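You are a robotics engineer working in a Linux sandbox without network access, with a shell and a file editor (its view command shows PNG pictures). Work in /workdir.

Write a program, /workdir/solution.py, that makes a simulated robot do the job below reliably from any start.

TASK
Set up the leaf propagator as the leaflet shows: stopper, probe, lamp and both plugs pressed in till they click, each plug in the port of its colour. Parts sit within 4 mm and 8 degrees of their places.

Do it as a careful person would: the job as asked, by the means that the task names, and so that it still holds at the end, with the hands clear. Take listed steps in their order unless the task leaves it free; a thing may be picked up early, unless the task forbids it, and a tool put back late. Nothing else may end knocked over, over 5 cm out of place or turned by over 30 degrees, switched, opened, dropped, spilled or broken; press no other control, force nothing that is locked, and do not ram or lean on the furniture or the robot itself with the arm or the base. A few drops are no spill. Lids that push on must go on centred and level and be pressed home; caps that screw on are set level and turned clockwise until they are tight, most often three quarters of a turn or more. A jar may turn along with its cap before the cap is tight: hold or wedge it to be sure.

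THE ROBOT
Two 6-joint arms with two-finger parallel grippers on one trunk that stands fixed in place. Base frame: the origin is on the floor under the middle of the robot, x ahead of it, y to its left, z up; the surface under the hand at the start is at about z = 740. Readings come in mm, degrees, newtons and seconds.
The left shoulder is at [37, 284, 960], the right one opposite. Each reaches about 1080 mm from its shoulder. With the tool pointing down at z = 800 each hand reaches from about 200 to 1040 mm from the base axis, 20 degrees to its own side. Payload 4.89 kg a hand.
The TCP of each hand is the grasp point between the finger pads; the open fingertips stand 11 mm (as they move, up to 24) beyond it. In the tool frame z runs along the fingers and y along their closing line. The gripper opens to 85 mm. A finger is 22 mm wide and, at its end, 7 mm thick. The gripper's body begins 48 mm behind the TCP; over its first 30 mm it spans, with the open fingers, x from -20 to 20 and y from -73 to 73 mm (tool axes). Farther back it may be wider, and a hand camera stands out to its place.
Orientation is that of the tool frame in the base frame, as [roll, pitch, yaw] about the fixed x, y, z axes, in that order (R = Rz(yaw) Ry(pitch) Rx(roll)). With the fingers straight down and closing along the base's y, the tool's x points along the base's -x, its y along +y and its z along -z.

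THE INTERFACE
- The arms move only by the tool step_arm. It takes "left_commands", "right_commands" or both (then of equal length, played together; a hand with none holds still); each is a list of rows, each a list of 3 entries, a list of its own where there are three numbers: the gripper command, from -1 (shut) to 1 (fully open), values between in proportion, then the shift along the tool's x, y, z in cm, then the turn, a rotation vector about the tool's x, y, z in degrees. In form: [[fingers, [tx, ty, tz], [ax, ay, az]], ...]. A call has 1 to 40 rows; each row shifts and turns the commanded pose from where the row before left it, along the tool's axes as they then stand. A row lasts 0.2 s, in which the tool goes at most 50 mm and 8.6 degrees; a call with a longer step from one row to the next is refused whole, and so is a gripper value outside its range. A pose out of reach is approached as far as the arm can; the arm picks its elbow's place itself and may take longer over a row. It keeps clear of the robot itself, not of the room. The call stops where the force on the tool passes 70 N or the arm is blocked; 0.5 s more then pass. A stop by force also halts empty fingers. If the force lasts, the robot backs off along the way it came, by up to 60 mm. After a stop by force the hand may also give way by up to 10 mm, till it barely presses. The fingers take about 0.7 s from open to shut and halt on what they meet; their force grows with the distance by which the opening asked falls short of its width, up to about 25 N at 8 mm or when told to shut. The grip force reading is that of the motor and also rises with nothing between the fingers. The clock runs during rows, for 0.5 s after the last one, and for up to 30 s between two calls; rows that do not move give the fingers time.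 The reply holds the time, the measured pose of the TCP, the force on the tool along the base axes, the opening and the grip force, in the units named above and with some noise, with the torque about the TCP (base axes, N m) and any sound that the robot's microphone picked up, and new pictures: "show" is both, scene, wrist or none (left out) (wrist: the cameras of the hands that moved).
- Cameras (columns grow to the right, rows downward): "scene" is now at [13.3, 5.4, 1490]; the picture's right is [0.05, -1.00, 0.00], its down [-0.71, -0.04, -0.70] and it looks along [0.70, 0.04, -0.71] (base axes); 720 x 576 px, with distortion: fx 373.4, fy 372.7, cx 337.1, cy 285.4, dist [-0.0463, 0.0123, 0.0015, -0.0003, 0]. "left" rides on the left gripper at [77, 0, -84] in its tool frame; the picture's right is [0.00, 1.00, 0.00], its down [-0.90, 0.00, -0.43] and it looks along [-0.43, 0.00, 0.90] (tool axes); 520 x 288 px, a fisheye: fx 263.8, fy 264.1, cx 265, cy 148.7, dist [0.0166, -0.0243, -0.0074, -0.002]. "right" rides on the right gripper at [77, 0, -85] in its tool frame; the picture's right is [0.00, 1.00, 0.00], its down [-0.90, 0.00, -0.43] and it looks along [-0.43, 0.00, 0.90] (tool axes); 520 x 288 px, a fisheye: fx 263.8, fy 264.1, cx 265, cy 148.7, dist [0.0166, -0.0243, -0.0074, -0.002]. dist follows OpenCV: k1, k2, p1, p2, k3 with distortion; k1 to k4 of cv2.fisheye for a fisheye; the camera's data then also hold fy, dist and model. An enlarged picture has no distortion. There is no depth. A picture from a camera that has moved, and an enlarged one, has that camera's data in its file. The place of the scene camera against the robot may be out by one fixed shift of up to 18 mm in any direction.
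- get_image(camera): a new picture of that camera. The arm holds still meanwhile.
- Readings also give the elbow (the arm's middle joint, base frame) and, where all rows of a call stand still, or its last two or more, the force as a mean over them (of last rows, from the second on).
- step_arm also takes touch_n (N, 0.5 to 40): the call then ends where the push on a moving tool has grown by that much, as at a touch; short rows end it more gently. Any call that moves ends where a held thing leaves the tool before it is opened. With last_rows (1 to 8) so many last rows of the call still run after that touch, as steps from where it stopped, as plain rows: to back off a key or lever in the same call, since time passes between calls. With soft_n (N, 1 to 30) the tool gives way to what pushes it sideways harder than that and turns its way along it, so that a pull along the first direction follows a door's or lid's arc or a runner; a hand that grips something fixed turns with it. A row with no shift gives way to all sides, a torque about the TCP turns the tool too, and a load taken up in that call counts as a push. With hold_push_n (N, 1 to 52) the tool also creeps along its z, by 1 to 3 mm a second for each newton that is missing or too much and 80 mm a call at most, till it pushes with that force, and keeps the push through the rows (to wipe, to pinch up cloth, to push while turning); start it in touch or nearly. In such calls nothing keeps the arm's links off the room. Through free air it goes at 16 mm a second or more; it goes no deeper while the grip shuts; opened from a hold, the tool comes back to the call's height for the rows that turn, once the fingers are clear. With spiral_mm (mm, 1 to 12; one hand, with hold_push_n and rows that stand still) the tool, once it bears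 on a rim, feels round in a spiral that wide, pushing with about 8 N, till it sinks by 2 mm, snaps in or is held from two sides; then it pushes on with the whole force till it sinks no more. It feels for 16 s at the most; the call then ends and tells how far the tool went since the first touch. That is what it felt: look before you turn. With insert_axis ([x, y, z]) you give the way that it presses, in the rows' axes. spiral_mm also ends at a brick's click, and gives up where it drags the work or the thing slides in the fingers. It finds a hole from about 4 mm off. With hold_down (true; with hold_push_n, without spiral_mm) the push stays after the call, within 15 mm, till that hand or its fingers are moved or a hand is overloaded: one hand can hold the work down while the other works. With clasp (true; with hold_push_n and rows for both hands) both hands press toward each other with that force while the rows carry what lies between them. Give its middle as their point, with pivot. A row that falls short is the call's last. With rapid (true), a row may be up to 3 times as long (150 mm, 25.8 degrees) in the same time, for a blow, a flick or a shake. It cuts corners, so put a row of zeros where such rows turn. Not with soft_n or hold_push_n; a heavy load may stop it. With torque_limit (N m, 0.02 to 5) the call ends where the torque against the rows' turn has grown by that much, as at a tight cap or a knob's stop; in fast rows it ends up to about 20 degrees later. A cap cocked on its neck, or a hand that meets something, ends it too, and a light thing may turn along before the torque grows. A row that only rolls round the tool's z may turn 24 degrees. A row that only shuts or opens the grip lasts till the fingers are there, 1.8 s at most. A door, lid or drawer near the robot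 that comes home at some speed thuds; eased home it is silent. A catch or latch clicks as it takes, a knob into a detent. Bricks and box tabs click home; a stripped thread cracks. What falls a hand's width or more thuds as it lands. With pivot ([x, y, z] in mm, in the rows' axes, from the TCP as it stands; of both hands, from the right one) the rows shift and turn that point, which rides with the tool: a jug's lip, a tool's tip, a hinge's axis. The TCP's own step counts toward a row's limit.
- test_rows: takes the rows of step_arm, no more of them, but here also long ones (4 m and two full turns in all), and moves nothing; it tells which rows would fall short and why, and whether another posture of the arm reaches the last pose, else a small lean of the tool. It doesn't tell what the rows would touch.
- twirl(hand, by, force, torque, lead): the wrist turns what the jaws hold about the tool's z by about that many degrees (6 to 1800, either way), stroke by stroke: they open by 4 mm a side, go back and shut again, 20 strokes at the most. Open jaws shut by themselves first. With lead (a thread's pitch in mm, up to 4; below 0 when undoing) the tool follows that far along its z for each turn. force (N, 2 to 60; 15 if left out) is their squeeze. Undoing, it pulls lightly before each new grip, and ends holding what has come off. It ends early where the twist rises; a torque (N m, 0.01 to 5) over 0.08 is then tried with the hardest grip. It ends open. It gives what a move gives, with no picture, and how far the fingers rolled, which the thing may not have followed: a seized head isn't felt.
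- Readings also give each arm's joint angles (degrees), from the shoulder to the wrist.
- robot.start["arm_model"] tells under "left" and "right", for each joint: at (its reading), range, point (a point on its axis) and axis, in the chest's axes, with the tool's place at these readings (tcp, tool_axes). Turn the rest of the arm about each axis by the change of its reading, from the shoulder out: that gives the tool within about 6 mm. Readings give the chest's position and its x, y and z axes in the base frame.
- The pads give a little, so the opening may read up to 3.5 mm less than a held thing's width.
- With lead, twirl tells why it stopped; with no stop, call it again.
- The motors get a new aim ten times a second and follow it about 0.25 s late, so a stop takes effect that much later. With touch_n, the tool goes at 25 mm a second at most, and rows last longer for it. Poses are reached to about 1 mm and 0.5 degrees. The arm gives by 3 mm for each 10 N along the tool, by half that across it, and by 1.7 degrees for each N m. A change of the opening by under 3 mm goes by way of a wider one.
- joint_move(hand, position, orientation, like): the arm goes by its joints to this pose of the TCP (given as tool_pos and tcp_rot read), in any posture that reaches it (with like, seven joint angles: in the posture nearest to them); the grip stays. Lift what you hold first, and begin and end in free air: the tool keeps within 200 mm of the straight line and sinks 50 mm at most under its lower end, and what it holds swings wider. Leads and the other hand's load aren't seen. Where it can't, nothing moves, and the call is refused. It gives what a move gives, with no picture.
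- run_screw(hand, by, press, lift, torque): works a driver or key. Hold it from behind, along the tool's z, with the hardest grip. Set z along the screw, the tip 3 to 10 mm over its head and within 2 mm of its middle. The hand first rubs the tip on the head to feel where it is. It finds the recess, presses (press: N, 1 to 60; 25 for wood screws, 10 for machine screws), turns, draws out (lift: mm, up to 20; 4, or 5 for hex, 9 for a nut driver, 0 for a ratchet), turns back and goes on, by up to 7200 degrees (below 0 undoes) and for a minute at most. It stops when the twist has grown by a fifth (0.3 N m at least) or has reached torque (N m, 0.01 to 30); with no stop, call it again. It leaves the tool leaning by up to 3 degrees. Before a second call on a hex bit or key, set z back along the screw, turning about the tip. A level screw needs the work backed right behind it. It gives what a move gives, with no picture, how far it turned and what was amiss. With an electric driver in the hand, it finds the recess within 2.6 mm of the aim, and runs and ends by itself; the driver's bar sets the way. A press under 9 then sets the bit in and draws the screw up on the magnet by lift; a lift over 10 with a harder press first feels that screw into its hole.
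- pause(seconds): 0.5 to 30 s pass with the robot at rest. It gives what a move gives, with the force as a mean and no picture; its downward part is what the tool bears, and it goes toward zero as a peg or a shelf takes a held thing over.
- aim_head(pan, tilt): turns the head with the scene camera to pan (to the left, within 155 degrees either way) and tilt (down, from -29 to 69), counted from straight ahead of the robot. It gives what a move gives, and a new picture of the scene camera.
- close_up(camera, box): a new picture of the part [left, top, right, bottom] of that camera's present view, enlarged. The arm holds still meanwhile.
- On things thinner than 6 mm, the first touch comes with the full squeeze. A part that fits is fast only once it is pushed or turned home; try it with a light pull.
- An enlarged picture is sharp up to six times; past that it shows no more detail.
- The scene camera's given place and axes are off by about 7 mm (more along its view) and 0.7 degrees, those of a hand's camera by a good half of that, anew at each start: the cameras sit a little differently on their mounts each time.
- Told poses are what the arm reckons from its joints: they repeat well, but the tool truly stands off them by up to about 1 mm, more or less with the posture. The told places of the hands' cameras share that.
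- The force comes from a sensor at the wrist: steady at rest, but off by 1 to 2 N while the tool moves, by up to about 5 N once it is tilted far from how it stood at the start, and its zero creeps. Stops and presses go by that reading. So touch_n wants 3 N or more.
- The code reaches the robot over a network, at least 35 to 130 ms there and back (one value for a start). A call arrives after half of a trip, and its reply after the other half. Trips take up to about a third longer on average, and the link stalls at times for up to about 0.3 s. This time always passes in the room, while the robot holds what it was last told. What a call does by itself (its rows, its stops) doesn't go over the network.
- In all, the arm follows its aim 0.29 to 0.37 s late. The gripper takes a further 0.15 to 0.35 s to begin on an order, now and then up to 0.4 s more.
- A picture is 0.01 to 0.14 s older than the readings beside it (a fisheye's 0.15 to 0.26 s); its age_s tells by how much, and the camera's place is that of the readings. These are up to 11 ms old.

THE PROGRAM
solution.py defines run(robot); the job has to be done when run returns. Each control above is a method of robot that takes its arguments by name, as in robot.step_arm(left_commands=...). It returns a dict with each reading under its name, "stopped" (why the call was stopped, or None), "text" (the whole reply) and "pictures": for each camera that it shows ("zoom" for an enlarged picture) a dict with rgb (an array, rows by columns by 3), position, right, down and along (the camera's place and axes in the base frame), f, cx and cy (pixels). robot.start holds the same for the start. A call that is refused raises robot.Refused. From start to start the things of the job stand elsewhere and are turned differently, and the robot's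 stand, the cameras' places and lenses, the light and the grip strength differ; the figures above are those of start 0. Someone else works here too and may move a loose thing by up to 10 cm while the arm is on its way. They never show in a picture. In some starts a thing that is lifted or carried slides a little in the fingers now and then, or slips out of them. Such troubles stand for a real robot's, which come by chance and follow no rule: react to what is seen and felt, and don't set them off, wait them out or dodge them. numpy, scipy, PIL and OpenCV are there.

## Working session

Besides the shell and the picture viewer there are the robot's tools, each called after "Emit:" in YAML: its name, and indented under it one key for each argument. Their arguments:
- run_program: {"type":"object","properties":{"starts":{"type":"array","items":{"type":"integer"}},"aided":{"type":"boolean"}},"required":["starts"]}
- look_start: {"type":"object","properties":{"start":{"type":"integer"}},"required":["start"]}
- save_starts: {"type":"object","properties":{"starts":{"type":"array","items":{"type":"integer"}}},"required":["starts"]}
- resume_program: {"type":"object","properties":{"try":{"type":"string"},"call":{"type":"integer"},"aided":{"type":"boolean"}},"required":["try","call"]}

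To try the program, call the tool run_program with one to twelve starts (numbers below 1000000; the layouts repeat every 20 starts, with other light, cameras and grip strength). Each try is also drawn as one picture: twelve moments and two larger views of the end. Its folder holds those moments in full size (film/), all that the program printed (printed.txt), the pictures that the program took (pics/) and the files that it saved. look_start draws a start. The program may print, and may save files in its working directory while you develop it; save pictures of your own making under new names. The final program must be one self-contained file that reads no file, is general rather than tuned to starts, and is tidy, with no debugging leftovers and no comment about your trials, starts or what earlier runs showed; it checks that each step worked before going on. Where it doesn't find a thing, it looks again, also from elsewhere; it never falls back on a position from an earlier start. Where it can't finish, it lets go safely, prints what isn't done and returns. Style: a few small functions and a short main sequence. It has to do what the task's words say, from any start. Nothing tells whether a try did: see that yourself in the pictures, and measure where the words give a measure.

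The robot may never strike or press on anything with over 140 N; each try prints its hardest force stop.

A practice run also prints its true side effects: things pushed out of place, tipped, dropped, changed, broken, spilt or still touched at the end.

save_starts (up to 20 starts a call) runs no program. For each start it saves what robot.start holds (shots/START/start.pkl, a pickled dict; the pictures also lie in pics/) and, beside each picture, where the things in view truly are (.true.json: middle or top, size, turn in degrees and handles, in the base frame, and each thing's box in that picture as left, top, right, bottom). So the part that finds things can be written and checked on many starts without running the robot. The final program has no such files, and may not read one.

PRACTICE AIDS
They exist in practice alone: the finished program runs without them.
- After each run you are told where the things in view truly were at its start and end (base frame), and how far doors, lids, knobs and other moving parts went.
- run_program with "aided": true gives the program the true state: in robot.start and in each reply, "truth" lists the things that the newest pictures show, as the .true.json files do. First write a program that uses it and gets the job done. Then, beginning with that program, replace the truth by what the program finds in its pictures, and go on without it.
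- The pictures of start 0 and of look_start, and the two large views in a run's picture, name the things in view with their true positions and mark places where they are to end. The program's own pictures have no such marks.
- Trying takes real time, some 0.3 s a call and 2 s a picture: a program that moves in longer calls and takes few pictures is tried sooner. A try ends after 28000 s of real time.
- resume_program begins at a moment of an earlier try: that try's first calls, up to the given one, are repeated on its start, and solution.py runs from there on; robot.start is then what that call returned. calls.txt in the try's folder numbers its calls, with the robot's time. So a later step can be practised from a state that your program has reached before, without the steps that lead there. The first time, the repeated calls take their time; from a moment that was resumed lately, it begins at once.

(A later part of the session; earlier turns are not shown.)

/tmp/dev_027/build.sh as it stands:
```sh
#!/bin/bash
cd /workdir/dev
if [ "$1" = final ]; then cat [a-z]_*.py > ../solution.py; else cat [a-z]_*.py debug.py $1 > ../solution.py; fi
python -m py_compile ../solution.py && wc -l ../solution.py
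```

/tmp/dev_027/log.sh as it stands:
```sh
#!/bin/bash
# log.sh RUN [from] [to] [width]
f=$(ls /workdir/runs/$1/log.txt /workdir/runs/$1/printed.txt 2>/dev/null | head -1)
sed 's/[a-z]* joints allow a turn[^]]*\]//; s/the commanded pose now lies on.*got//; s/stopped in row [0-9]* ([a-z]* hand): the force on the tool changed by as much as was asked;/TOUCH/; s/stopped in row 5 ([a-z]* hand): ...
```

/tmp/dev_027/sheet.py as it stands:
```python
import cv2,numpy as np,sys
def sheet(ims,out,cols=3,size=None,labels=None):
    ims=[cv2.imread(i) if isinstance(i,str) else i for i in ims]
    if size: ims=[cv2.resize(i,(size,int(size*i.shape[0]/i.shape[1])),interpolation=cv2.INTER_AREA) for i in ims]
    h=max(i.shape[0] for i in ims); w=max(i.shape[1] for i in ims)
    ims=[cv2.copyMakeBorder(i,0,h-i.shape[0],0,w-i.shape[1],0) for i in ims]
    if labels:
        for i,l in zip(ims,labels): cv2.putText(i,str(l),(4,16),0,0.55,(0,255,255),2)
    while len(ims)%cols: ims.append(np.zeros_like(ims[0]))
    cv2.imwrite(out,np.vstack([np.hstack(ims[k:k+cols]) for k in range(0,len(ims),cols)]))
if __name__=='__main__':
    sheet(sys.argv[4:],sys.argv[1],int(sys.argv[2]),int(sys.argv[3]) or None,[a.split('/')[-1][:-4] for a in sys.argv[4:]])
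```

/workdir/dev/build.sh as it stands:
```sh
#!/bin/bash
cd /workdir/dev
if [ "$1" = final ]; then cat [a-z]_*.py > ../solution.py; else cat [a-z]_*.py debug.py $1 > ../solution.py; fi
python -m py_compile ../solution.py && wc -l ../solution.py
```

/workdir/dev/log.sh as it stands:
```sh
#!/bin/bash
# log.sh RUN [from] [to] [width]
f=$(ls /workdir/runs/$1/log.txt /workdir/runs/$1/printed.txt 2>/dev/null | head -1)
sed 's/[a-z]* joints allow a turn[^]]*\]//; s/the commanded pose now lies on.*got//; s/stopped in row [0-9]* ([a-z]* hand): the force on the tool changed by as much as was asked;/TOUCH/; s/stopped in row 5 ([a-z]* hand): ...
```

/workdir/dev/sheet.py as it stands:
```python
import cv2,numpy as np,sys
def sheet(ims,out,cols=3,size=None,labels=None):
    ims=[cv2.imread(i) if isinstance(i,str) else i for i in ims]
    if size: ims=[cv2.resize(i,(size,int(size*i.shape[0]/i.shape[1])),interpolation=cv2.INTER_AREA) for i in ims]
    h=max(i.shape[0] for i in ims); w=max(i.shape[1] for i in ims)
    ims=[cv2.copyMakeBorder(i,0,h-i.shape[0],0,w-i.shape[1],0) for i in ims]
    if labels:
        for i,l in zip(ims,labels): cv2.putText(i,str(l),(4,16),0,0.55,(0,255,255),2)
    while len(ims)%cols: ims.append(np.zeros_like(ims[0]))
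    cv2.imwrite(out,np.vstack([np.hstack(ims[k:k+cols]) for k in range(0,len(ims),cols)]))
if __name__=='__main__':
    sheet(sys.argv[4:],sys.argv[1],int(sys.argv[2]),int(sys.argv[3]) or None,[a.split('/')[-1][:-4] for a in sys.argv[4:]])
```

```bash
cd /workdir/dev; r=$(ls ../runs | tail -1); echo $r; ./log.sh $r 0 9999 180
```

```text
029_start143
[318 0s] === install blue plug
[321 9s] see blue plug True 0.85 [ 738.1 -372.7 779.2] yaw -90.0 tilt 88.5 
[321 9s] plan blue plug right roll 97>32 lean 18>70 open 22 [ 604.9 -143.2 769.7] yaw -69.8 tilt 0.0
[325 22s] confirm blue plug 0.70 moved [-0. -0.6 -0.1] tilt 85 
[327 34s] right 5 {'touch_n': 6} [ 740.2 -347.2 803.6] F [0.3 0.5 0.6] w 22.5 | TOUCH 
[329 49s] Trying again: the right hand fell short: TOUCH 
[332 62s] see blue plug True 0.92 [ 728.2 -380.2 779.2] yaw 75.8 tilt 90.5 
[332 63s] plan blue plug right roll 104>32 lean 20>70 open 22 [ 604.9 -143.2 769.7] yaw -69.8 tilt 0.0
[336 76s] confirm blue plug 0.83 moved [ 0. -0. -0.] tilt 90 
[336 76s] Trying again: the blue plug has its lead in the fingers' way
[339 89s] see blue plug True 0.87 [ 728.3 -380.3 779.1] yaw 78.2 tilt 90.9 
[339 91s] plan blue plug right roll 86>-34 lean 19>20 open 22 [ 550.6 -383.6 747. ] yaw 30.0 tilt 90.0
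[343 105s] confirm blue plug 0.92 moved [-0.3 -0.2 0.2] tilt 90 
[347 116s] confirm blue plug 0.84 moved [ 0. -0. -0.] tilt 90 
[354 181s] right 18 {'touch_n': 4} [ 559.8 -378.4 767.6] F [0.7 0.1 0.8] w 13.7 | TOUCH 
[359 201s] see blue plug True 0.85 [ 553.1 -388.4 746.9] yaw 156.1 tilt 91.6 
[359 203s] plan blue plug right roll 15>32 lean 22>70 open 22 [ 604.9 -143.2 769.7] yaw -69.8 tilt 0.0
[363 217s] confirm blue plug 0.89 moved [-0.3 0.2 0.1] tilt 91 
[367 234s] confirm blue plug 0.01 moved [ 0. -0. 0.] tilt 91 
[370 246s] Trying again: the fingers did not close on the blue plug
[373 257s] see blue plug True 0.86 [ 592.5 -380.3 746.9] yaw -27.1 tilt 89.7 
[373 258s] plan blue plug right roll -161>-126 lean 40>50 open 22 [ 604.9 -143.2 769.7] yaw -69.8 tilt 0.0
[377 273s] confirm blue plug 0.71 moved [ 0.5 0.4 -0.4] tilt 90 
[377 273s] Trying again: the blue plug has its lead in the fingers' way
[380 282s] see blue plug True 0.91 [ 592.9 -379.9 746.9] yaw -25.2 tilt 88.9 
[380 286s] plan blue plug right roll 94>14 lean 20>20 open 47 [ 549.6 -382.6 747. ] yaw 60.0 tilt 90.0
[384 304s] confirm blue plug 0.89 moved [-0.2 -0.1 0. ] tilt 88 
[388 312s] confirm blue plug 0.91 moved [ 0. -0.2 0.4] tilt 90 
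[395 363s] right 18 {'touch_n': 4} [ 553.6 -392.4 767.7] F [0. 0.6 0.3] w 39.3 | TOUCH 
[400 377s] see blue plug True 0.79 [ 557.3 -393. 746.8] yaw -5.6 tilt 88.7 
[400 378s] plan blue plug right roll -8>32 lean 19>70 open 22 [ 604.9 -143.2 769.7] yaw -69.8 tilt 0.0
[404 393s] confirm blue plug 0.78 moved [-0.1 0.1 0.2] tilt 89 
[408 411s] confirm blue plug 0.07 moved [0. 0. 0.] tilt 89 
[410 425s] Trying again: the blue plug is not where it was
[413 438s] see blue plug True 0.79 [ 559.5 -397.7 746.9] yaw -18.1 tilt 88.4 
[413 439s] plan blue plug right roll 0>32 lean 18>70 open 22 [ 604.9 -143.2 769.7] yaw -69.8 tilt 0.0
[417 451s] confirm blue plug 0.80 moved [0. 0.3 0.3] tilt 89 
[421 465s] confirm blue plug 0.91 moved [ 2.1 1.5 -0.3] tilt 91 
[427 511s] aim blue plug 0.56 held moved [-0.3 -0.2 -0.2] [-0.2 0. 1.1] holder 0.93 moved [ 1.4 -0.3 -0.1] 
[429 530s] right 12 {'touch_n': 4} [ 612.8 -162.9 802. ] F [ 0.6 0.8 -5.1] w 13.7 | TOUCH 
[430 546s] right 13 {'touch_n': 15} [ 613.2 -163. 796.9] F [-0.8 -0.2 -0.7] w 13.7 | heard: snap TOUCH 
[432 566s] === install yellow plug
[435 576s] see yellow plug True 0.95 [ 747.9 -329.5 772.8] yaw 166.4 tilt 0.5 
[435 584s] plan yellow plug right roll -22>-30 lean 20>20 open 34 [ 681.2 -143.5 769.6] yaw -170.1 tilt 0.0
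[439 601s] confirm yellow plug 0.81 moved [ 0.5 0. -1.1] tilt 1 
[443 609s] confirm yellow plug 0.50 moved [ 0.1 -0. -0.2] tilt 1 
[448 647s] aim yellow plug 0.26 held moved [-0.6 0. -0.4] [ 0. -0.2 -0. ] holder 0.88 moved [-0.8 0.8 -0.3] 
[450 670s] right 12 {'touch_n': 4} [ 673.8 -148.3 811.7] F [-0.3 -0.5 0.1] w 14.1 | TOUCH 
[451 696s] right 5 {'hold_push_n': 20, , 'spiral_mm': 4} [ 672.8 -149.1 800.7] F [ 1. -0.6 1.2] w 14.1 | went: [-0.8, -0.7, -6.1] heard: snap it sank and bears again, or is held fr
[454 717s] Not done: nothing
[454 717s] end
```

```bash
cd /workdir/dev; R=../runs/029_start143; python sheet.py /tmp/s.png 5 340 $R/d{325,343,347,359,363,367,377,400,404,408,413,417,421,427,448}.jpg; grep -E "^\[(364|365|368|405|406|418|419|422) " $R/log.txt | cut -c1-160
```

```text
[364 219s] right 2  [ 514.6 -371.3  804.5] F [-0.3 -0.9  1. ] w 22.1 | 
[365 227s] right 5 {'touch_n': 6} [ 527.9 -376.9  769.1] F [-1.8 -1.   4.2] w 22.5 | 
[368 241s] right 1  [ 527.9 -376.5  767.2] F [ 0.  -0.8  1. ] w 0.0 | 
[405 396s] right 2  [ 517.9 -389.   806.4] F [ 0.1 -0.8  0.6] w 22.1 | 
[406 403s] right 6 {'touch_n': 6} [ 530.  -389.8  768.3] F [ 0.1 -0.4  0.8] w 22.1 | 
[418 453s] right 2  [ 519.1 -389.3  806.1] F [-0.2 -0.3  0.5] w 22.1 | 
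[419 458s] right 6 {'touch_n': 6} [ 533.1 -391.2  767.9] F [ 0.1 -0.8  0.8] w 22.1 | 
[422 474s] right 8 {'touch_n': 6} [ 535.1 -390.3  766.9] F [ 0.  -0.6  0.4] w 22.1 | 
```

View /tmp/s.png

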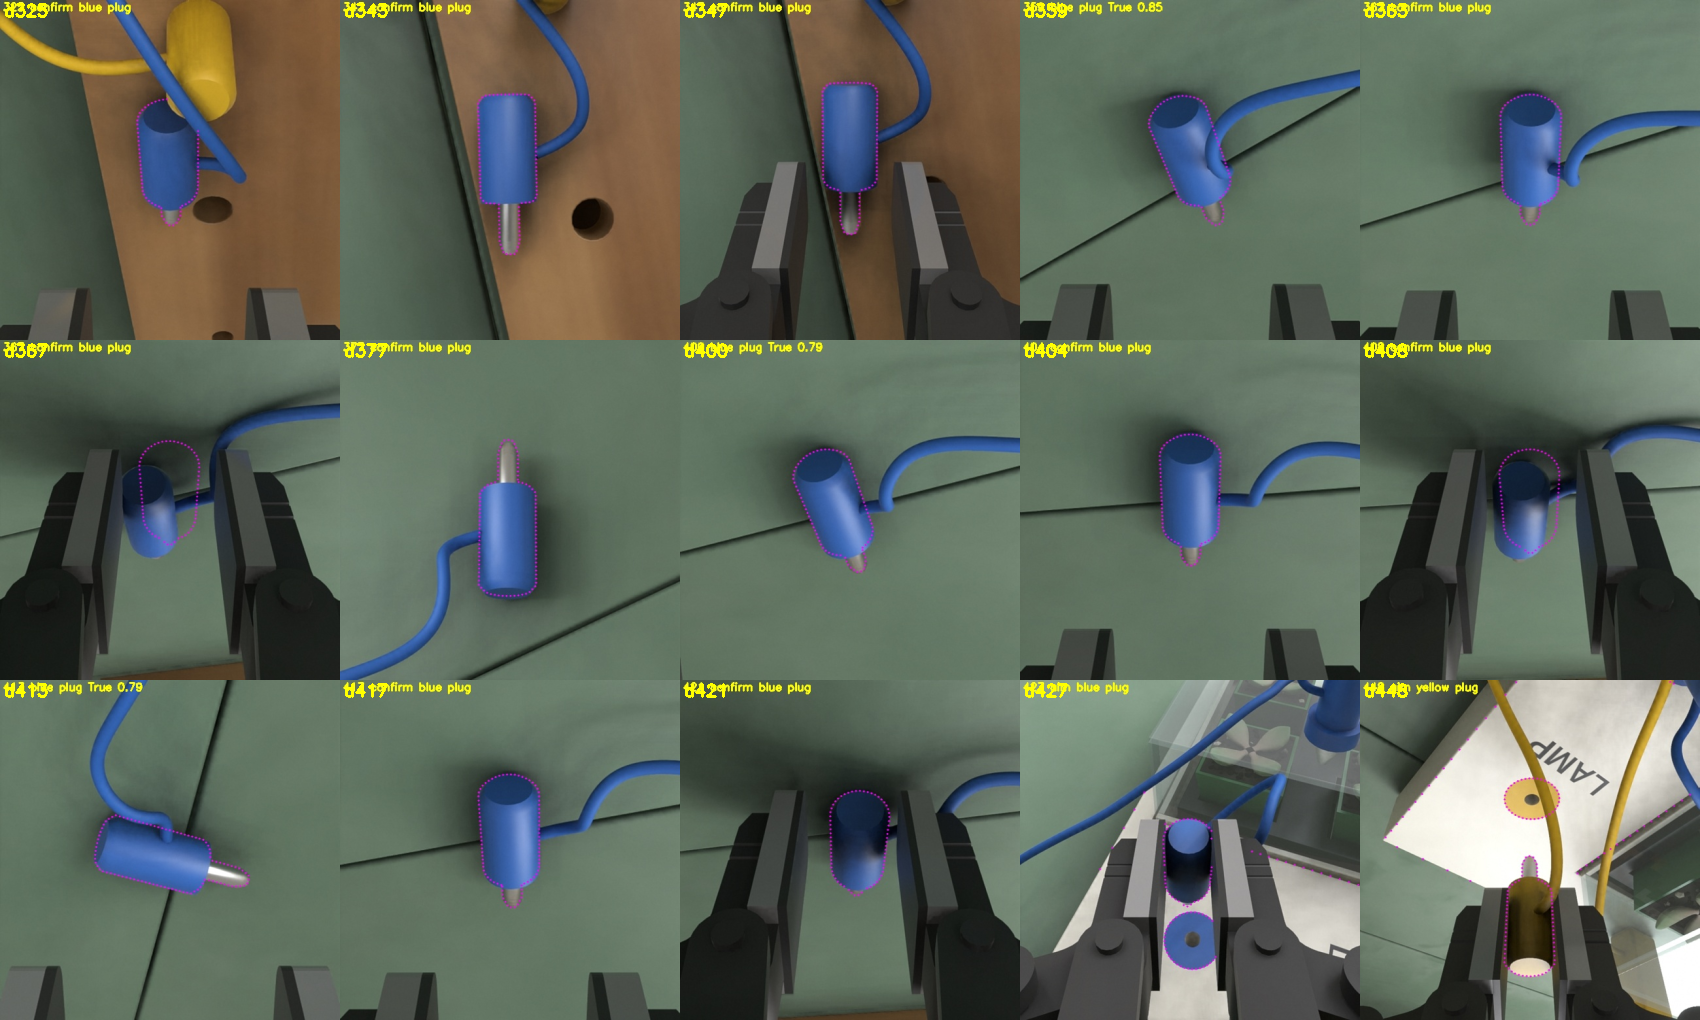

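```bash
cd /workdir/dev; ./build.sh
```

```text
1497 ../solution.py
```

Emit:
run_program:
  starts: [156,157,158,159,160,164]

```text
start 156: the program ran to its end; ended at 927 s after 359 calls; force stops 0; side effects: none; picture: runs/030_start156/film.png
truly, at the start (base frame, mm): cell grid middle [945.0, -52.0, 750.0], turned -102.0 degrees; leaf cutting cell middle [634.0, 428.0, 765.0], turned 71.0 degrees; leaf cutting cell middle [575.0, 297.0, 765.0], turned -21.0 degrees; leaf cutting cell middle [939.0, 77.0, 765.0], turned -101.0 degrees; leaf cutting cell middle [714.0, 451.0, 765.0], turned -162.0 degrees; clear dome middle [749.0, 260.0, 780.0], turned -81.0 degrees; vent stopper middle [832.0, -498.0, 774.0], turned -95.0 degrees; blue probe middle [866.0, -175.0, 748.0], turned 50.0 degrees; grow lamp middle [779.0, -262.0, 835.0], turned -95.0 degrees; yellow plug middle [812.0, -335.0, 779.0], turned -95.0 degrees; blue plug middle [801.0, -455.0, 779.0], turned -95.0 degrees; lamp lead middle [725.0, -300.0, 755.0]; probe lead middle [759.0, -314.0, 752.0]; parts block middle [820.0, -379.0, 756.0], turned -95.0 degrees; propagator base middle [749.0, -15.0, 755.0], turned -90.0 degrees
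truly, at the end (base frame, mm): cell grid middle [736.0, 20.0, 762.0], turned -90.0 degrees; leaf cutting cell middle [705.0, 52.0, 777.0], turned 90.0 degrees; leaf cutting cell middle [766.0, 52.0, 777.0], turned 0.0 degrees; leaf cutting cell middle [767.0, -12.0, 777.0], turned -1.0 degrees; leaf cutting cell middle [705.0, -10.0, 777.0], turned 180.0 degrees; clear dome middle [736.0, 21.0, 802.0], turned -90.0 degrees; vent stopper middle [736.0, 61.0, 835.0], turned -80.0 degrees; blue probe middle [736.0, -20.0, 835.0], turned 160.0 degrees; grow lamp middle [779.0, -264.0, 835.0], turned -95.0 degrees; yellow plug middle [812.0, -335.0, 779.0], turned -102.0 degrees; blue plug middle [739.0, -370.0, 747.0], turned -84.0 degrees; probe lead middle [743.0, -169.0, 775.0]; lamp lead middle [725.0, -299.0, 755.0]; parts block middle [820.0, -379.0, 756.0], turned -95.0 degrees; propagator base middle [749.0, -15.0, 755.0], turned -90.0 degrees; propagator leaflet middle [1034.0, -392.0, 873.0], turned -90.0 degrees
192 Trying again: the right hand fell short: stopped in row 7 (right hand)
264 Trying again: the right hand fell short: stopped in row 3 (right hand)
275 Trying again: the left hand fell short: stopped in row 2 (left hand): 
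278 Trying again: no clear way for the left hand
281 Trying again: no clear way for the left hand
284 Trying again: no clear way for the left hand
287 Trying again: no clear way for the left hand
290 Trying again: no clear way for the left hand
293 Trying again: no clear way for the left hand
296 Trying again: no clear way for the left hand
299 Trying again: no clear way for the left hand
302 Trying again: no clear way for the left hand
305 Trying again: no clear way for the left hand
308 Trying again: no clear way for the left hand
311 Trying again: no clear way for the left hand
314 Trying again: no clear way for the left hand
317 Trying again: no clear way for the left hand
320 Trying again: no clear way for the left hand
323 Trying again: no clear way for the left hand
326 Trying again: no clear way for the left hand
329 Trying again: no clear way for the left hand
332 Trying again: no clear way for the left hand
335 Trying again: no clear way for the left hand
338 Trying again: no clear way for the left hand
341 Trying again: no clear way for the left hand
344 Trying again: no clear way for the left hand
347 Trying again: no clear way for the left hand
350 Trying again: no clear way for the left hand
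353 Trying again: no clear way for the left hand
356 Trying again: no clear way for the left hand
359 Trying again: no clear way for the left hand
359 Stopped: the lamp could not be put in its place
359 Not done: lamp, blue plug, yellow plug

start 157: the program ran to its end; ended at 686 s after 322 calls; force stops 0; side effects: none; picture: runs/030_start157/film.png
truly, at the start (base frame, mm): cell grid middle [931.0, 90.0, 750.0], turned -164.0 degrees; leaf cutting cell middle [672.0, 219.0, 765.0], turned 157.0 degrees; leaf cutting cell middle [515.0, 480.0, 765.0], turned 51.0 degrees; leaf cutting cell middle [597.0, 495.0, 765.0], turned 47.0 degrees; leaf cutting cell middle [667.0, 314.0, 765.0], turned -127.0 degrees; clear dome middle [805.0, 302.0, 780.0], turned 85.0 degrees; vent stopper middle [733.0, -390.0, 774.0], turned -99.0 degrees; blue probe middle [641.0, -238.0, 749.0], turned -174.0 degrees; grow lamp middle [695.0, -151.0, 835.0], turned -99.0 degrees; yellow plug middle [724.0, -227.0, 779.0], turned -99.0 degrees; blue plug middle [705.0, -345.0, 779.0], turned -99.0 degrees; lamp lead middle [639.0, -186.0, 755.0]; probe lead middle [575.0, -314.0, 752.0]; parts block middle [729.0, -270.0, 756.0], turned -99.0 degrees; propagator base middle [699.0, 35.0, 755.0], turned -90.0 degrees
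truly, at the end (base frame, mm): cell grid middle [686.0, 69.0, 762.0], turned 180.0 degrees; leaf cutting cell middle [716.0, 101.0, 777.0], turned -180.0 degrees; leaf cutting cell middle [654.0, 38.0, 777.0], turned 1.0 degrees; leaf cutting cell middle [716.0, 39.0, 777.0], turned 0.0 degrees; leaf cutting cell middle [654.0, 100.0, 777.0], turned -90.0 degrees; clear dome middle [684.0, 70.0, 802.0], turned -90.0 degrees; vent stopper middle [684.0, 110.0, 835.0], turned -102.0 degrees; blue probe middle [684.0, 30.0, 835.0], turned -98.0 degrees; grow lamp middle [717.0, 70.0, 835.0], turned -90.0 degrees; yellow plug middle [730.0, -43.0, 777.0], turned -119.0 degrees; blue plug middle [655.0, -43.0, 777.0], turned -59.0 degrees
260 Trying again: the lamp has turned too far in the fingers
322 Not done: nothing

start 158: the program ran to its end; ended at 791 s after 353 calls; force stops 0; side effects: none; picture: runs/030_start158/film.png
truly, at the start (base frame, mm): cell grid middle [477.0, 254.0, 750.0], turned 89.0 degrees; leaf cutting cell middle [676.0, 294.0, 765.0], turned 171.0 degrees; leaf cutting cell middle [737.0, 144.0, 765.0], turned 44.0 degrees; leaf cutting cell middle [442.0, -35.0, 765.0], turned -134.0 degrees; leaf cutting cell middle [449.0, 396.0, 765.0], turned 125.0 degrees; clear dome middle [849.0, 281.0, 780.0], turned 109.0 degrees; vent stopper middle [742.0, -470.0, 774.0], turned -87.0 degrees; blue probe middle [770.0, -315.0, 749.0], turned -178.0 degrees; grow lamp middle [656.0, -245.0, 835.0], turned -87.0 degrees; yellow plug middle [699.0, -312.0, 779.0], turned -87.0 degrees; blue plug middle [706.0, -432.0, 779.0], turned -87.0 degrees; lamp lead middle [608.0, -290.0, 755.0]; probe lead middle [665.0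, -332.0, 764.0]; parts block middle [713.0, -354.0, 756.0], turned -87.0 degrees; propagator base middle [649.0, -15.0, 755.0], turned -90.0 degrees; propagator leaflet middle [898.0, -342.0, 873.0], turned -89.0 degrees
truly, at the end (base frame, mm): cell grid middle [634.0, 20.0, 762.0], turned 90.0 degrees; leaf cutting cell middle [665.0, 51.0, 777.0], turned 180.0 degrees; leaf cutting cell middle [604.0, -11.0, 777.0], turned 0.0 degrees; leaf cutting cell middle [665.0, -11.0, 777.0], turned 180.0 degrees; leaf cutting cell middle [604.0, 51.0, 777.0], turned 90.0 degrees; clear dome middle [634.0, 19.0, 802.0], turned -90.0 degrees; vent stopper middle [634.0, 59.0, 835.0], turned -100.0 degrees; blue probe middle [634.0, -21.0, 835.0], turned 137.0 degrees; grow lamp middle [666.0, 20.0, 835.0], turned -90.0 degrees; yellow plug middle [680.0, -93.0, 777.0], turned -116.0 degrees; blue plug middle [605.0, -93.0, 777.0], turned 17.0 degrees
304 Trying again: the blue plug is not where it was
310 Trying again: the blue plug is not where it was
353 Not done: nothing

start 159: the program ran to its end; ended at 1378 s after 674 calls; force stops 1, the hardest at 70 N; side effects: none; picture: runs/030_start159/film.png
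truly, at the start (base frame, mm): cell grid middle [913.0, 64.0, 750.0], turned 139.0 degrees; leaf cutting cell middle [688.0, 239.0, 765.0], turned -128.0 degrees; leaf cutting cell middle [480.0, 410.0, 765.0], turned -102.0 degrees; leaf cutting cell middle [486.0, 148.0, 765.0], turned -157.0 degrees; leaf cutting cell middle [793.0, -45.0, 765.0], turned -178.0 degrees; clear dome middle [696.0, 410.0, 780.0], turned -129.0 degrees; vent stopper middle [761.0, -420.0, 774.0], turned -79.0 degrees; blue probe middle [760.0, -492.0, 748.0], turned -96.0 degrees; grow lamp middle [645.0, -209.0, 835.0], turned -79.0 degrees; yellow plug middle [697.0, -270.0, 779.0], turned -79.0 degrees; blue plug middle [720.0, -388.0, 779.0], turned -79.0 degrees; lamp lead middle [604.0, -260.0, 755.0]; parts block middle [717.0, -309.0, 756.0], turned -79.0 degrees; probe lead middle [659.0, -497.0, 757.0]; propagator base middle [649.0, -15.0, 755.0], turned -90.0 degrees
truly, at the end (base frame, mm): cell grid middle [607.0, -1.0, 762.0], turned 166.0 degrees; leaf cutting cell middle [583.0, 36.0, 777.0], turned 166.0 degrees; leaf cutting cell middle [645.0, 21.0, 777.0], turned -104.0 degrees; leaf cutting cell middle [570.0, -23.0, 777.0], turned 166.0 degrees; leaf cutting cell middle [630.0, -37.0, 777.0], turned 167.0 degrees; clear dome middle [694.0, 194.0, 780.0], turned -79.0 degrees; vent stopper middle [686.0, 233.0, 813.0], turned -71.0 degrees; blue probe middle [702.0, 154.0, 813.0], turned 167.0 degrees; grow lamp middle [635.0, -8.0, 834.0], turned -105.0 degrees; yellow plug middle [637.0, -91.0, 777.0], turned -160.0 degrees; blue plug middle [595.0, -83.0, 782.0], turned 11.0 degrees
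77 Trying again: the cell is not where it was
237 Trying again: the probe has its lead in the fingers' way
343 Trying again: the blue plug has its lead in the fingers' way
360 Trying again: the right hand fell short: stopped in row 3 (right hand)
377 Trying again: the blue plug is not where it was
417 Trying again: no way to take the blue plug
505 Trying again: the blue plug is not where it was
548 Trying again: no way to take the blue plug
551 Trying again: no way to take the blue plug
553 Trying again: no way to take the blue plug
555 Trying again: no way to take the blue plug
557 Trying again: no way to take the blue plug
559 Trying again: no way to take the blue plug
565 Trying again: no way to take the blue plug
571 Trying again: no way to take the blue plug
573 Trying again: no way to take the blue plug
575 Trying again: no way to take the blue plug
577 Trying again: no way to take the blue plug
579 Trying again: no way to take the blue plug
581 Trying again: no way to take the blue plug
583 Trying again: no way to take the blue plug
650 Trying again: no way to take the blue plug
653 Trying again: no way to take the blue plug
655 Trying again: no way to take the blue plug
657 Trying again: no way to take the blue plug
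659 Trying again: no way to take the blue plug
661 Trying again: no way to take the blue plug
663 Trying again: no way to take the blue plug
665 Trying again: no way to take the blue plug
667 Trying again: no way to take the blue plug
673 Trying again: no way to take the blue plug
673 Stopped: the blue plug could not be put in its place
674 Not done: blue plug, yellow plug

start 160: the program ran to its end; ended at 819 s after 397 calls; force stops 0; side effects: none; picture: runs/030_start160/film.png
truly, at the start (base frame, mm): cell grid middle [982.0, 94.0, 750.0], turned 12.0 degrees; leaf cutting cell middle [612.0, 371.0, 765.0], turned 25.0 degrees; leaf cutting cell middle [573.0, 86.0, 765.0], turned 133.0 degrees; leaf cutting cell middle [936.0, 285.0, 765.0], turned 48.0 degrees; leaf cutting cell middle [527.0, 444.0, 765.0], turned 9.0 degrees; clear dome middle [799.0, 420.0, 780.0], turned -5.0 degrees; vent stopper middle [834.0, -408.0, 774.0], turned -67.0 degrees; blue probe middle [739.0, -461.0, 749.0], turned -19.0 degrees; grow lamp middle [677.0, -225.0, 835.0], turned -67.0 degrees; yellow plug middle [740.0, -274.0, 779.0], turned -67.0 degrees; blue plug middle [787.0, -384.0, 779.0], turned -67.0 degrees; probe lead middle [667.0, -409.0, 765.0]; lamp lead middle [647.0, -284.0, 755.0]; parts block middle [768.0, -308.0, 756.0], turned -67.0 degrees; propagator base middle [749.0, -15.0, 755.0], turned -90.0 degrees
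truly, at the end (base frame, mm): cell grid middle [735.0, 20.0, 762.0], turned 0.0 degrees; leaf cutting cell middle [766.0, -10.0, 777.0], turned 0.0 degrees; leaf cutting cell middle [766.0, 50.0, 777.0], turned -179.0 degrees; leaf cutting cell middle [705.0, -12.0, 777.0], turned -180.0 degrees; leaf cutting cell middle [703.0, 51.0, 777.0], turned 0.0 degrees; clear dome middle [735.0, 19.0, 802.0], turned -90.0 degrees; vent stopper middle [735.0, 59.0, 835.0], turned -81.0 degrees; blue probe middle [735.0, -21.0, 835.0], turned 32.0 degrees; grow lamp middle [766.0, 20.0, 835.0], turned -90.0 degrees; yellow plug middle [780.0, -92.0, 777.0], turned -119.0 degrees; blue plug middle [705.0, -93.0, 776.0], turned -66.0 degrees
165 Trying again: the left hand fell short: stopped in row 12 (left hand):
184 Trying again: the left hand fell short: stopped in row 16 (left hand):
301 Trying again: the left hand fell short: None
397 Not done: nothing

start 164: the program ran to its end; ended at 713 s after 332 calls; force stops 0; side effects: none; picture: runs/030_start164/film.png
truly, at the start (base frame, mm): cell grid middle [848.0, 66.0, 750.0], turned -11.0 degrees; leaf cutting cell middle [526.0, 441.0, 765.0], turned 96.0 degrees; leaf cutting cell middle [431.0, 262.0, 765.0], turned 5.0 degrees; leaf cutting cell middle [663.0, 300.0, 765.0], turned 105.0 degrees; leaf cutting cell middle [861.0, 266.0, 765.0], turned -90.0 degrees; clear dome middle [680.0, 443.0, 780.0], turned -93.0 degrees; vent stopper middle [741.0, -362.0, 774.0], turned -86.0 degrees; blue probe middle [556.0, -116.0, 748.0], turned -137.0 degrees; grow lamp middle [651.0, -138.0, 835.0], turned -86.0 degrees; yellow plug middle [695.0, -205.0, 779.0], turned -86.0 degrees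; blue plug middle [704.0, -324.0, 779.0], turned -86.0 degrees; lamp lead middle [603.0, -184.0, 755.0]; probe lead middle [564.0, -265.0, 749.0]; parts block middle [710.0, -246.0, 756.0], turned -86.0 degrees; propagator leaflet middle [881.0, -323.0, 873.0], turned -89.0 degrees; propagator base middle [599.0, 35.0, 755.0], turned -90.0 degrees
truly, at the end (base frame, mm): cell grid middle [585.0, 70.0, 762.0], turned 0.0 degrees; leaf cutting cell middle [556.0, 100.0, 777.0], turned 0.0 degrees; leaf cutting cell middle [617.0, 101.0, 777.0], turned 0.0 degrees; leaf cutting cell middle [617.0, 39.0, 777.0], turned 90.0 degrees; leaf cutting cell middle [554.0, 40.0, 777.0], turned -90.0 degrees; clear dome middle [584.0, 69.0, 802.0], turned -90.0 degrees; vent stopper middle [584.0, 109.0, 835.0], turned -93.0 degrees; blue probe middle [584.0, 29.0, 835.0], turned -169.0 degrees; grow lamp middle [616.0, 70.0, 835.0], turned -90.0 degrees; yellow plug middle [630.0, -43.0, 777.0], turned -45.0 degrees; blue plug middle [555.0, -43.0, 776.0], turned -43.0 degrees
83 Trying again: the left hand fell short: stopped in row 16 (left hand):
224 Trying again: the probe has its lead in the fingers' way
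332 Not done: nothing
```

```bash
cd /workdir/dev; grep -c leant ../runs/030*/log.txt
```

```text
../runs/030_start156/log.txt:0
../runs/030_start157/log.txt:0
../runs/030_start158/log.txt:0
../runs/030_start159/log.txt:0
../runs/030_start160/log.txt:0
../runs/030_start164/log.txt:0
```

```bash
cd /workdir/dev; ./log.sh 030_start156 183 196 170; echo ...; ./log.sh 030_start156 245 284 170; grep -E "^\[(26[0-4]|27[0-5]) " ../runs/030_start156/log.txt | cut -c1-220
```

```text
[184 953s] confirm stopper 0.90 moved [ 1.2 -0.9 -1.3] tilt 1 
[188 968s] confirm stopper 0.74 moved [ 0.1 -0. 0. ] tilt 1 
[190 978s] right 7 [ 833.1 -489.1 836.3] F [0.1 0. 0.8] w 0.0 | stopped in row 7 (right hand): the held thing left the tool
[192 985s] Trying again: the right hand fell short: stopped in row 7 (right hand): the held thing left the tool
[194 991s] see stopper True 0.92 [ 831.4 -496.6 772.6] yaw 78.3 tilt 1.3 
[194 993s] plan stopper right roll 71>103 lean 19>20 open 38.8 [736.5 60.7 833.6] yaw 90.0 tilt 0.6
...
[248 1245s] aim probe 0.89 held moved [-0.6 -0.7 -0.3] [ 0.9 -0.1 -1. ] holder 0.62 moved [ 0.6 -1.5 -0.1] 
[250 1265s] right 18 {'touch_n': 4} [746.4 -34. 877.6] F [-0.6 -0.8 -1.8] w 15.6 | TOUCH 
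[251 1278s] right 14 {'touch_n': 15} [747.3 -34.5 870. ] F [-1.2 -1.3 8.1] w 15.6 | heard: snap
[253 1287s] === install lamp
[256 1297s] see lamp True 0.94 [ 840.1 -267.2 771.8] yaw -95.3 tilt 2.1 
[256 1298s] plan lamp right roll 6>20 lean 47>45 open 42 [826.1 21. 770.1] yaw -89.9 tilt 0.0
[260 1336s] confirm lamp 0.83 moved [ 0. -0.3 -0.2] tilt 2 
[262 1342s] right 5 {'touch_n': 6} [ 798.6 -263.1 900.5] F [0.5 0.5 2.5] w 43.7 | TOUCH 
[264 1346s] Trying again: the right hand fell short: TOUCH 
[266 1350s] see lamp True 0.96 [ 840.1 -267.6 771.7] yaw -95.5 tilt 2.3 
[266 1351s] plan lamp left roll -25>-17 lean 47>45 open 42 [826.1 21. 770.1] yaw -89.9 tilt 0.0
[271 1399s] confirm lamp 0.77 moved [1.3 0.7 0.6] tilt 2 
[273 1412s] left 6 {'touch_n': 6} [ 792.2 -267.2 912.4] F [-4.2 -0.5 3.6] w 47.5 | TOUCH 
[275 1434s] Trying again: the left hand fell short: TOUCH 
[277 1437s] see lamp True 0.94 [ 841. -266.9 773.1] yaw -95.1 tilt 3.1 
[277 1438s] plan lamp right roll 7>20 lean 47>45 open 42 [826.1 21. 770.1] yaw -89.9 tilt 0.0
[278 1449s] Trying again: no clear way for the left hand
[280 1465s] see lamp True 0.92 [ 840.6 -266.9 773.1] yaw -95.1 tilt 3.1 
[280 1465s] plan lamp right roll 7>20 lean 47>45 open 42 [826.1 21. 770.1] yaw -89.9 tilt 0.0
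[281 1477s] Trying again: no clear way for the left hand
[283 1493s] see lamp True 0.93 [ 840.9 -266.9 773.2] yaw -95.1 tilt 3.1 
[283 1494s] plan lamp right roll 7>20 lean 47>45 open 42 [826.1 21. 770.1] yaw -89.9 tilt 0.0
[284 1506s] Trying again: no clear way for the left hand
[260 1336s] confirm lamp 0.83 moved [ 0.  -0.3 -0.2] tilt 2 
[261 1338s] right 2  [ 790.4 -262.4  908.8] F [1.  0.3 1.9] w 42.6 | 
[262 1342s] right 5 {'touch_n': 6} [ 798.6 -263.1  900.5] F [0.5 0.5 2.5] w 43.7 | stopped in row 3 (right hand): the force on the tool changed by as much as was asked; the commanded pose now lies on the row's line, as f
[263 1344s] right 1  [ 798.6 -263.   900.5] F [1.7 0.6 1.6] w 52.4 | 
[264 1346s] right 7  [ 754.9 -259.   941.1] F [1.  0.5 1.9] w 52.4 | 
[264 1346s] Trying again: the right hand fell short: stopped in row 3 (right hand): the force on the tool changed by as much as was asked; the commanded pose now lies on the row's line, as far along as the tool got
[271 1399s] confirm lamp 0.77 moved [1.3 0.7 0.6] tilt 2 
[272 1408s] left 2  [ 790.7 -266.   911.5] F [-5.5 -0.5  9.1] w 47.5 | 
[273 1412s] left 6 {'touch_n': 6} [ 792.2 -267.2  912.4] F [-4.2 -0.5  3.6] w 47.5 | stopped in row 2 (left hand): the force on the tool changed by as much as was asked; the commanded pose now lies on the row's line, as 
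[274 1427s] left 1  [ 791.9 -267.7  913.2] F [-5.2 -1.6  3.7] w 61.6 | 
[275 1434s] left 7  [ 749.2 -264.1  953. ] F [-2.7 -1.6 -0.1] w 57.4 | 
[275 1434s] Trying again: the left hand fell short: stopped in row 2 (left hand): the force on the tool changed by as much as was asked; the commanded pose now lies on the row's line, as far along as the tool got
```

```bash
cd /workdir/dev; ./log.sh 030_start159 200 552 160
```

```text
[200 1071s] confirm stopper 0.97 moved [ 0.2 -0. -0.3] tilt 1 
[205 1104s] aim stopper 0.65 held moved [ 0. -0. 0.] [ 0. -0. -0.] holder 0.86 moved [-0.3 0.9 0. ] 
[207 1117s] right 11 {'touch_n': 4} [635.7 62. 861.4] F [0.4 0.7 0.3] w 18.8 | heard: snap TOUCH 
[209 1124s] === install probe
[212 1137s] see probe True 0.93 [ 763.2 -492.2 748. ] yaw -6.4 tilt 89.3 
[212 1138s] plan probe None
[212 1139s] plan probe right roll 87>83 lean 20>20 open 62 [ 450.4 -415.2 748. ] yaw 0.0 tilt 90.0
[216 1150s] confirm probe 0.94 moved [-0.1 0.1 0. ] tilt 90 
[220 1158s] confirm probe 0.68 moved [0. 0.2 0.3] tilt 86 
[227 1206s] right 21 {'touch_n': 4} [ 448. -415.5 764.6] F [ 1.4 1.2 -0.6] w 54.0 | TOUCH 
[232 1219s] see probe True 0.96 [ 451.7 -416.2 747.9] yaw -0.2 tilt 89.2 
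[232 1220s] plan probe left roll 119>-57 lean 24>65 open 24 [636.2 -18.8 833. ] yaw -150.0 tilt 0.0
[237 1241s] confirm probe 0.69 moved [-0.2 -0. -0. ] tilt 90 
[237 1241s] Trying again: the probe has its lead in the fingers' way
[241 1262s] see probe True 0.94 [ 451.5 -416. 747.9] yaw 0.1 tilt 89.6 
[241 1264s] plan probe right roll 83>83 lean 20>20 open 62 [ 450.4 -415.2 748. ] yaw 0.0 tilt 90.0
[245 1273s] confirm probe 0.96 moved [-0.2 -0.3 0.1] tilt 90 
[249 1279s] confirm probe 0.98 moved [-0. 0.4 0.5] tilt 90 
[255 1318s] right 20 {'touch_n': 4} [ 447.7 -415.4 763.6] F [ 1.4 0.4 -0.7] w 54.0 | TOUCH 
[260 1330s] see probe True 0.94 [ 450.9 -415.8 747.9] yaw -0.6 tilt 89.5 
[260 1331s] plan probe left roll 120>-24 lean 20>70 open 24 [636.2 -18.8 833. ] yaw -170.0 tilt 0.0
[265 1352s] confirm probe 0.69 moved [-0.1 -0.3 -0.3] tilt 90 
[269 1367s] confirm probe 0.61 moved [-0.1 -0. -0. ] tilt 90 
[274 1426s] aim probe 0.68 held moved [-0.1 -0.1 -0.3] [ 0. 0.1 -0.4] holder 0.60 moved [-0.6 -0.7 0. ] 
[276 1455s] left 18 {'touch_n': 4} [614.2 -23.1 872.5] F [ 2. -3.2 -1.9] w 15.6 | TOUCH 
[277 1476s] left 15 {'touch_n': 15} [613.9 -22.8 864.2] F [ 2.4 -2.8 8.9] w 15.6 | heard: snap
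[279 1501s] === install lamp
[280 1533s] left 17 [ 558.6 360.3 1189.4] F [-0.1 -0.8 0.5] w 24.8 | heard: thud
[283 1544s] see lamp True 0.83 [ 700.9 -174. 773.3] yaw -82.0 tilt 2.0 
[283 1544s] plan lamp right roll 2>24 lean 2>0 open 42 [725.6 20.2 770.1] yaw -90.0 tilt 0.0
[287 1558s] confirm lamp 0.90 moved [ 0.7 -0.2 -0.3] tilt 2 
[291 1567s] confirm lamp 0.92 moved [ 0.4 -0.2 -0.3] tilt 2 
[296 1611s] aim lamp 0.79 held moved [ 0.4 0.1 -0. ] [ 0. 0.2 -0.2] holder 0.91 moved [-0.9 0.4 -0. ] 
[298 1639s] right 15 {'touch_n': 4} [729.7 20.6 916.8] F [ 2.9 -1.1 -1.5] w 22.0 | heard: snap TOUCH 
[300 1645s] === install blue plug
[303 1653s] see blue plug False 0.00 [ 719.4 -387. 772.5] yaw -168.1 tilt 0.4 
[305 1657s] see blue plug False 0.00 [ 719.4 -387. 772.5] yaw -168.1 tilt 0.4 
[316 1694s] see blue plug False 0.00 [758.2 175.7 753.2] yaw 117.7 tilt 7.5 
[318 1699s] see blue plug False 0.00 [758.2 175.7 753.2] yaw 117.7 tilt 7.5 
[322 1716s] see blue plug False 0.20 [596.9 -3.5 830.8] yaw 126.0 tilt 72.9 
[324 1719s] see blue plug False 0.34 [596.9 -3.5 830.8] yaw 126.0 tilt 72.9 
[339 1789s] see blue plug True 0.65 [644.5 -81.6 777.1] yaw 168.2 tilt 90.4 
[339 1790s] plan blue plug None
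[339 1793s] plan blue plug right roll 114>44 lean 20>20 open 47 [ 470.5 -313.3 747. ] yaw 30.0 tilt 90.0
[343 1811s] confirm blue plug 0.66 moved [-0.2 -0.3 0.3] tilt 90 
[343 1811s] Trying again: the blue plug has its lead in the fingers' way
[346 1825s] see blue plug True 0.68 [644.7 -81.5 777.1] yaw -11.0 tilt 89.7 
[346 1829s] plan blue plug right roll -67>-136 lean 20>20 open 47 [ 470.5 -313.3 747. ] yaw 30.0 tilt 90.0
[350 1840s] confirm blue plug 0.74 moved [-0.5 0.1 -0. ] tilt 91 
[354 1858s] confirm blue plug 0.53 moved [2.7 2.8 0.1] tilt 90 
[358 1906s] right 3 [638.5 -90.2 867.6] F [0.3 0.7 0.7] w 0.0 |  stopped in row 3 (right hand): the force on the tool passed its limit at 70 N (the readings are
[360 1929s] Trying again: the right hand fell short: stopped in row 3 (right hand): the force on the tool passed its limit at 70 N (the readings are from after 
[363 1940s] see blue plug False 0.00 [647.9 -77.5 740. ] yaw -163.8 tilt 90.2 
[365 1946s] see blue plug True 0.88 [ 696. -108.6 776.9] yaw 25.5 tilt 68.5 
[367 1953s] see blue plug True 0.80 [ 696.3 -108.3 776.9] yaw 23.7 tilt 69.9 
[367 1955s] plan blue plug right roll -9>41 lean 20>50 open 22 [604.6 -92.8 770.1] yaw -49.9 tilt 0.0
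[371 1994s] confirm blue plug 0.77 moved [-0.3 -0.1 0.1] tilt 68 
[375 2011s] confirm blue plug 0.00 moved [0. 0. 0.] tilt 68 
[377 2022s] Trying again: the blue plug is not where it was
[380 2045s] see blue plug True 0.77 [ 695.6 -109.1 777. ] yaw 24.0 tilt 69.3 
[380 2047s] plan blue plug left roll 121>-72 lean 19>50 open 22 [604.6 -92.8 770.1] yaw -149.9 tilt 0.0
[385 2100s] confirm blue plug 0.89 moved [ 0.2 -0.7 0.7] tilt 69 
[389 2128s] confirm blue plug 0.75 moved [ 3.2 0.6 -0.7] tilt 90 
[396 2346s] aim blue plug 0.45 held moved [-1. 0.7 -0.4] [-0.8 -0.4 1.7] holder 0.07 moved [0. 0. 0.] 
[398 2376s] left 12 {'touch_n': 4} [ 588.6 -102.1 816.4] F [ 1.8 -1.9 0.4] w 14.0 |  TOUCH 
[399 2453s] left 5 {'hold_push_n': 20, , 'spiral_mm': 4} [597.5 -97.2 793. ] F [ 1.1 -2.3 1.6] w 13.6 | went: [8.8, 5.0, -23.2]  it sank and bears again, or is 
[402 2475s] aim blue plug 0.31 held moved [ 0.2 -1.5 0.1] [ 2.3 0.1 -2.5] holder 0.02 moved [0. 0. 0.] 
[404 2543s] left 30 {'touch_n': 4} [ 589.2 -103.1 821.8] F [ 1.6 -0.7 -1.3] w 13.6 | 
[406 2567s] left 12 {'touch_n': 4} [ 588.3 -103. 800.7] F [ 1.8 -1.4 -0.5] w 13.6 | 
[407 2576s] left 4 {'touch_n': 15} [ 588.2 -102. 797.6] F [ 1.5 -1.3 -0.1] w 13.6 | 
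[411 2607s] see blue plug False 0.11 [604.4 -92.2 763.7] yaw -150.0 tilt 0.0 
[413 2617s] see blue plug False 0.10 [604.4 -92.2 763.7] yaw -150.0 tilt 0.0 
[414 2645s] left 21 [ 561.1 360.4 1189.2] F [ 0. 0. -0.2] w 22.8 | heard: pop 
[417 2655s] see blue plug True 0.84 [590.3 -80.9 777.1] yaw 175.7 tilt 73.8 
[417 2656s] plan blue plug None
[417 2657s] plan blue plug None
[417 2657s] Trying again: no way to take the blue plug
[420 2674s] see blue plug False 0.24 [590.3 -80.9 777.1] yaw 175.7 tilt 73.8 
[422 2681s] see blue plug True 0.78 [591. -78.5 777. ] yaw 175.5 tilt 72.2 
[424 2688s] see blue plug False 0.62 [591. -78.5 777. ] yaw 175.5 tilt 72.2 
[430 2721s] see blue plug False 0.05 [ 547.7 -113.6 761. ] yaw -99.3 tilt 53.7 
[432 2729s] see blue plug True 0.45 [ 548.5 -103.8 753.1] yaw 21.9 tilt 13.5 
[434 2735s] see blue plug False 0.26 [ 548.5 -103.8 753.1] yaw 21.9 tilt 13.5 
[437 2752s] see blue plug False 0.23 [596.3 -84. 778.9] yaw -5.9 tilt 96.2 
[439 2760s] see blue plug True 0.68 [591.7 -79.6 776.9] yaw 176.4 tilt 72.8 
[441 2769s] see blue plug False 0.50 [591.7 -79.6 776.9] yaw 176.4 tilt 72.8 
[449 2809s] see blue plug False 0.00 [758. 175.5 753.1] yaw 116.5 tilt 7.1 
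[451 2817s] see blue plug False 0.00 [758. 175.5 753.1] yaw 116.5 tilt 7.1 
[454 2835s] see blue plug False 0.07 [581.5 34.5 830.9] yaw 76.2 tilt 89.3 
[456 2841s] see blue plug True 0.50 [814.2 192.6 746.8] yaw -11.1 tilt 89.8 
[458 2849s] see blue plug False 0.22 [814.2 192.6 746.8] yaw -11.1 tilt 89.8 
[462 2869s] see blue plug False 0.02 [ 548.6 -105.3 753.1] yaw -115.9 tilt 9.6 
[464 2877s] see blue plug True 0.25 [ 549.6 -105.7 753.1] yaw 42.4 tilt 10.7 
[466 2885s] see blue plug False 0.16 [ 549.6 -105.7 753.1] yaw 42.4 tilt 10.7 
[472 2919s] see blue plug False 0.20 [588.6 -79.8 777.1] yaw 172.8 tilt 69.6 
[474 2930s] see blue plug True 0.75 [590.6 -78.7 777.2] yaw 175.4 tilt 72.4 
[476 2939s] see blue plug False 0.56 [590.6 -78.7 777.2] yaw 175.4 tilt 72.4 
[482 2984s] see blue plug False 0.03 [ 535.1 -138.9 746.9] yaw -147.5 tilt 74.2 
[484 2990s] see blue plug False 0.03 [ 535.1 -138.9 746.9] yaw -147.5 tilt 74.2 
[490 3033s] see blue plug False 0.20 [589. -79.4 777. ] yaw 175.6 tilt 72.9 
[492 3045s] see blue plug True 0.75 [591. -78.8 777.1] yaw 175.7 tilt 72.3 
[494 3056s] see blue plug False 0.58 [591. -78.8 777.1] yaw 175.7 tilt 72.3 
[497 3074s] see blue plug False 0.08 [526.8 -90.4 746.9] yaw -168.9 tilt 89.8 
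[499 3082s] see blue plug True 0.65 [547.6 -90.1 760.3] yaw 98.1 tilt 54.6 
[501 3090s] see blue plug True 0.53 [547.6 -90.5 760.3] yaw 97.1 tilt 52.2 
[501 3092s] plan blue plug right roll 100>-11 lean 2>50 open 22 [604.6 -92.8 770.1] yaw -149.9 tilt 0.0
[505 3117s] confirm blue plug 0.05 moved [0. 0. 0.] tilt 52 
[505 3117s] Trying again: the blue plug is not where it was
[508 3138s] see blue plug False 0.11 [547.6 -90.5 760.3] yaw 97.1 tilt 52.2 
[510 3144s] see blue plug True 0.50 [548.3 -90.8 760. ] yaw 82.4 tilt 48.6 
[512 3150s] see blue plug False 0.28 [548.3 -90.8 760. ] yaw 82.4 tilt 48.6 
[523 3214s] see blue plug False 0.00 [763. 177.6 747. ] yaw 10.3 tilt 90.4 
[525 3219s] see blue plug False 0.03 [763. 177.6 747. ] yaw 10.3 tilt 90.4 
[528 3242s] see blue plug False 0.03 [579.2 27.3 830.8] yaw 77.8 tilt 89.0 
[530 3248s] see blue plug True 0.50 [764.4 175.5 753. ] yaw -5.6 tilt 1.6 
[532 3258s] see blue plug False 0.13 [764.4 175.5 753. ] yaw -5.6 tilt 1.6 
[536 3281s] see blue plug False 0.05 [ 547.8 -102. 753. ] yaw -121.9 tilt 2.9 
[538 3288s] see blue plug False 0.15 [ 547.8 -102. 753. ] yaw -121.9 tilt 2.9 
[544 3327s] see blue plug False 0.17 [588.4 -79.8 777.1] yaw 175.6 tilt 72.9 
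[546 3338s] see blue plug True 0.56 [591.5 -78.1 777.1] yaw 175.1 tilt 72.3 
[548 3348s] see blue plug True 0.67 [590.6 -78.9 777.1] yaw 177.3 tilt 72.9 
[548 3349s] plan blue plug None
[548 3351s] plan blue plug None
[548 3351s] Trying again: no way to take the blue plug
[551 3375s] see blue plug True 0.69 [590.6 -79. 777.1] yaw 176.9 tilt 72.8 
[551 3377s] plan blue plug None
[551 3378s] plan blue plug None
[551 3378s] Trying again: no way to take the blue plug
```

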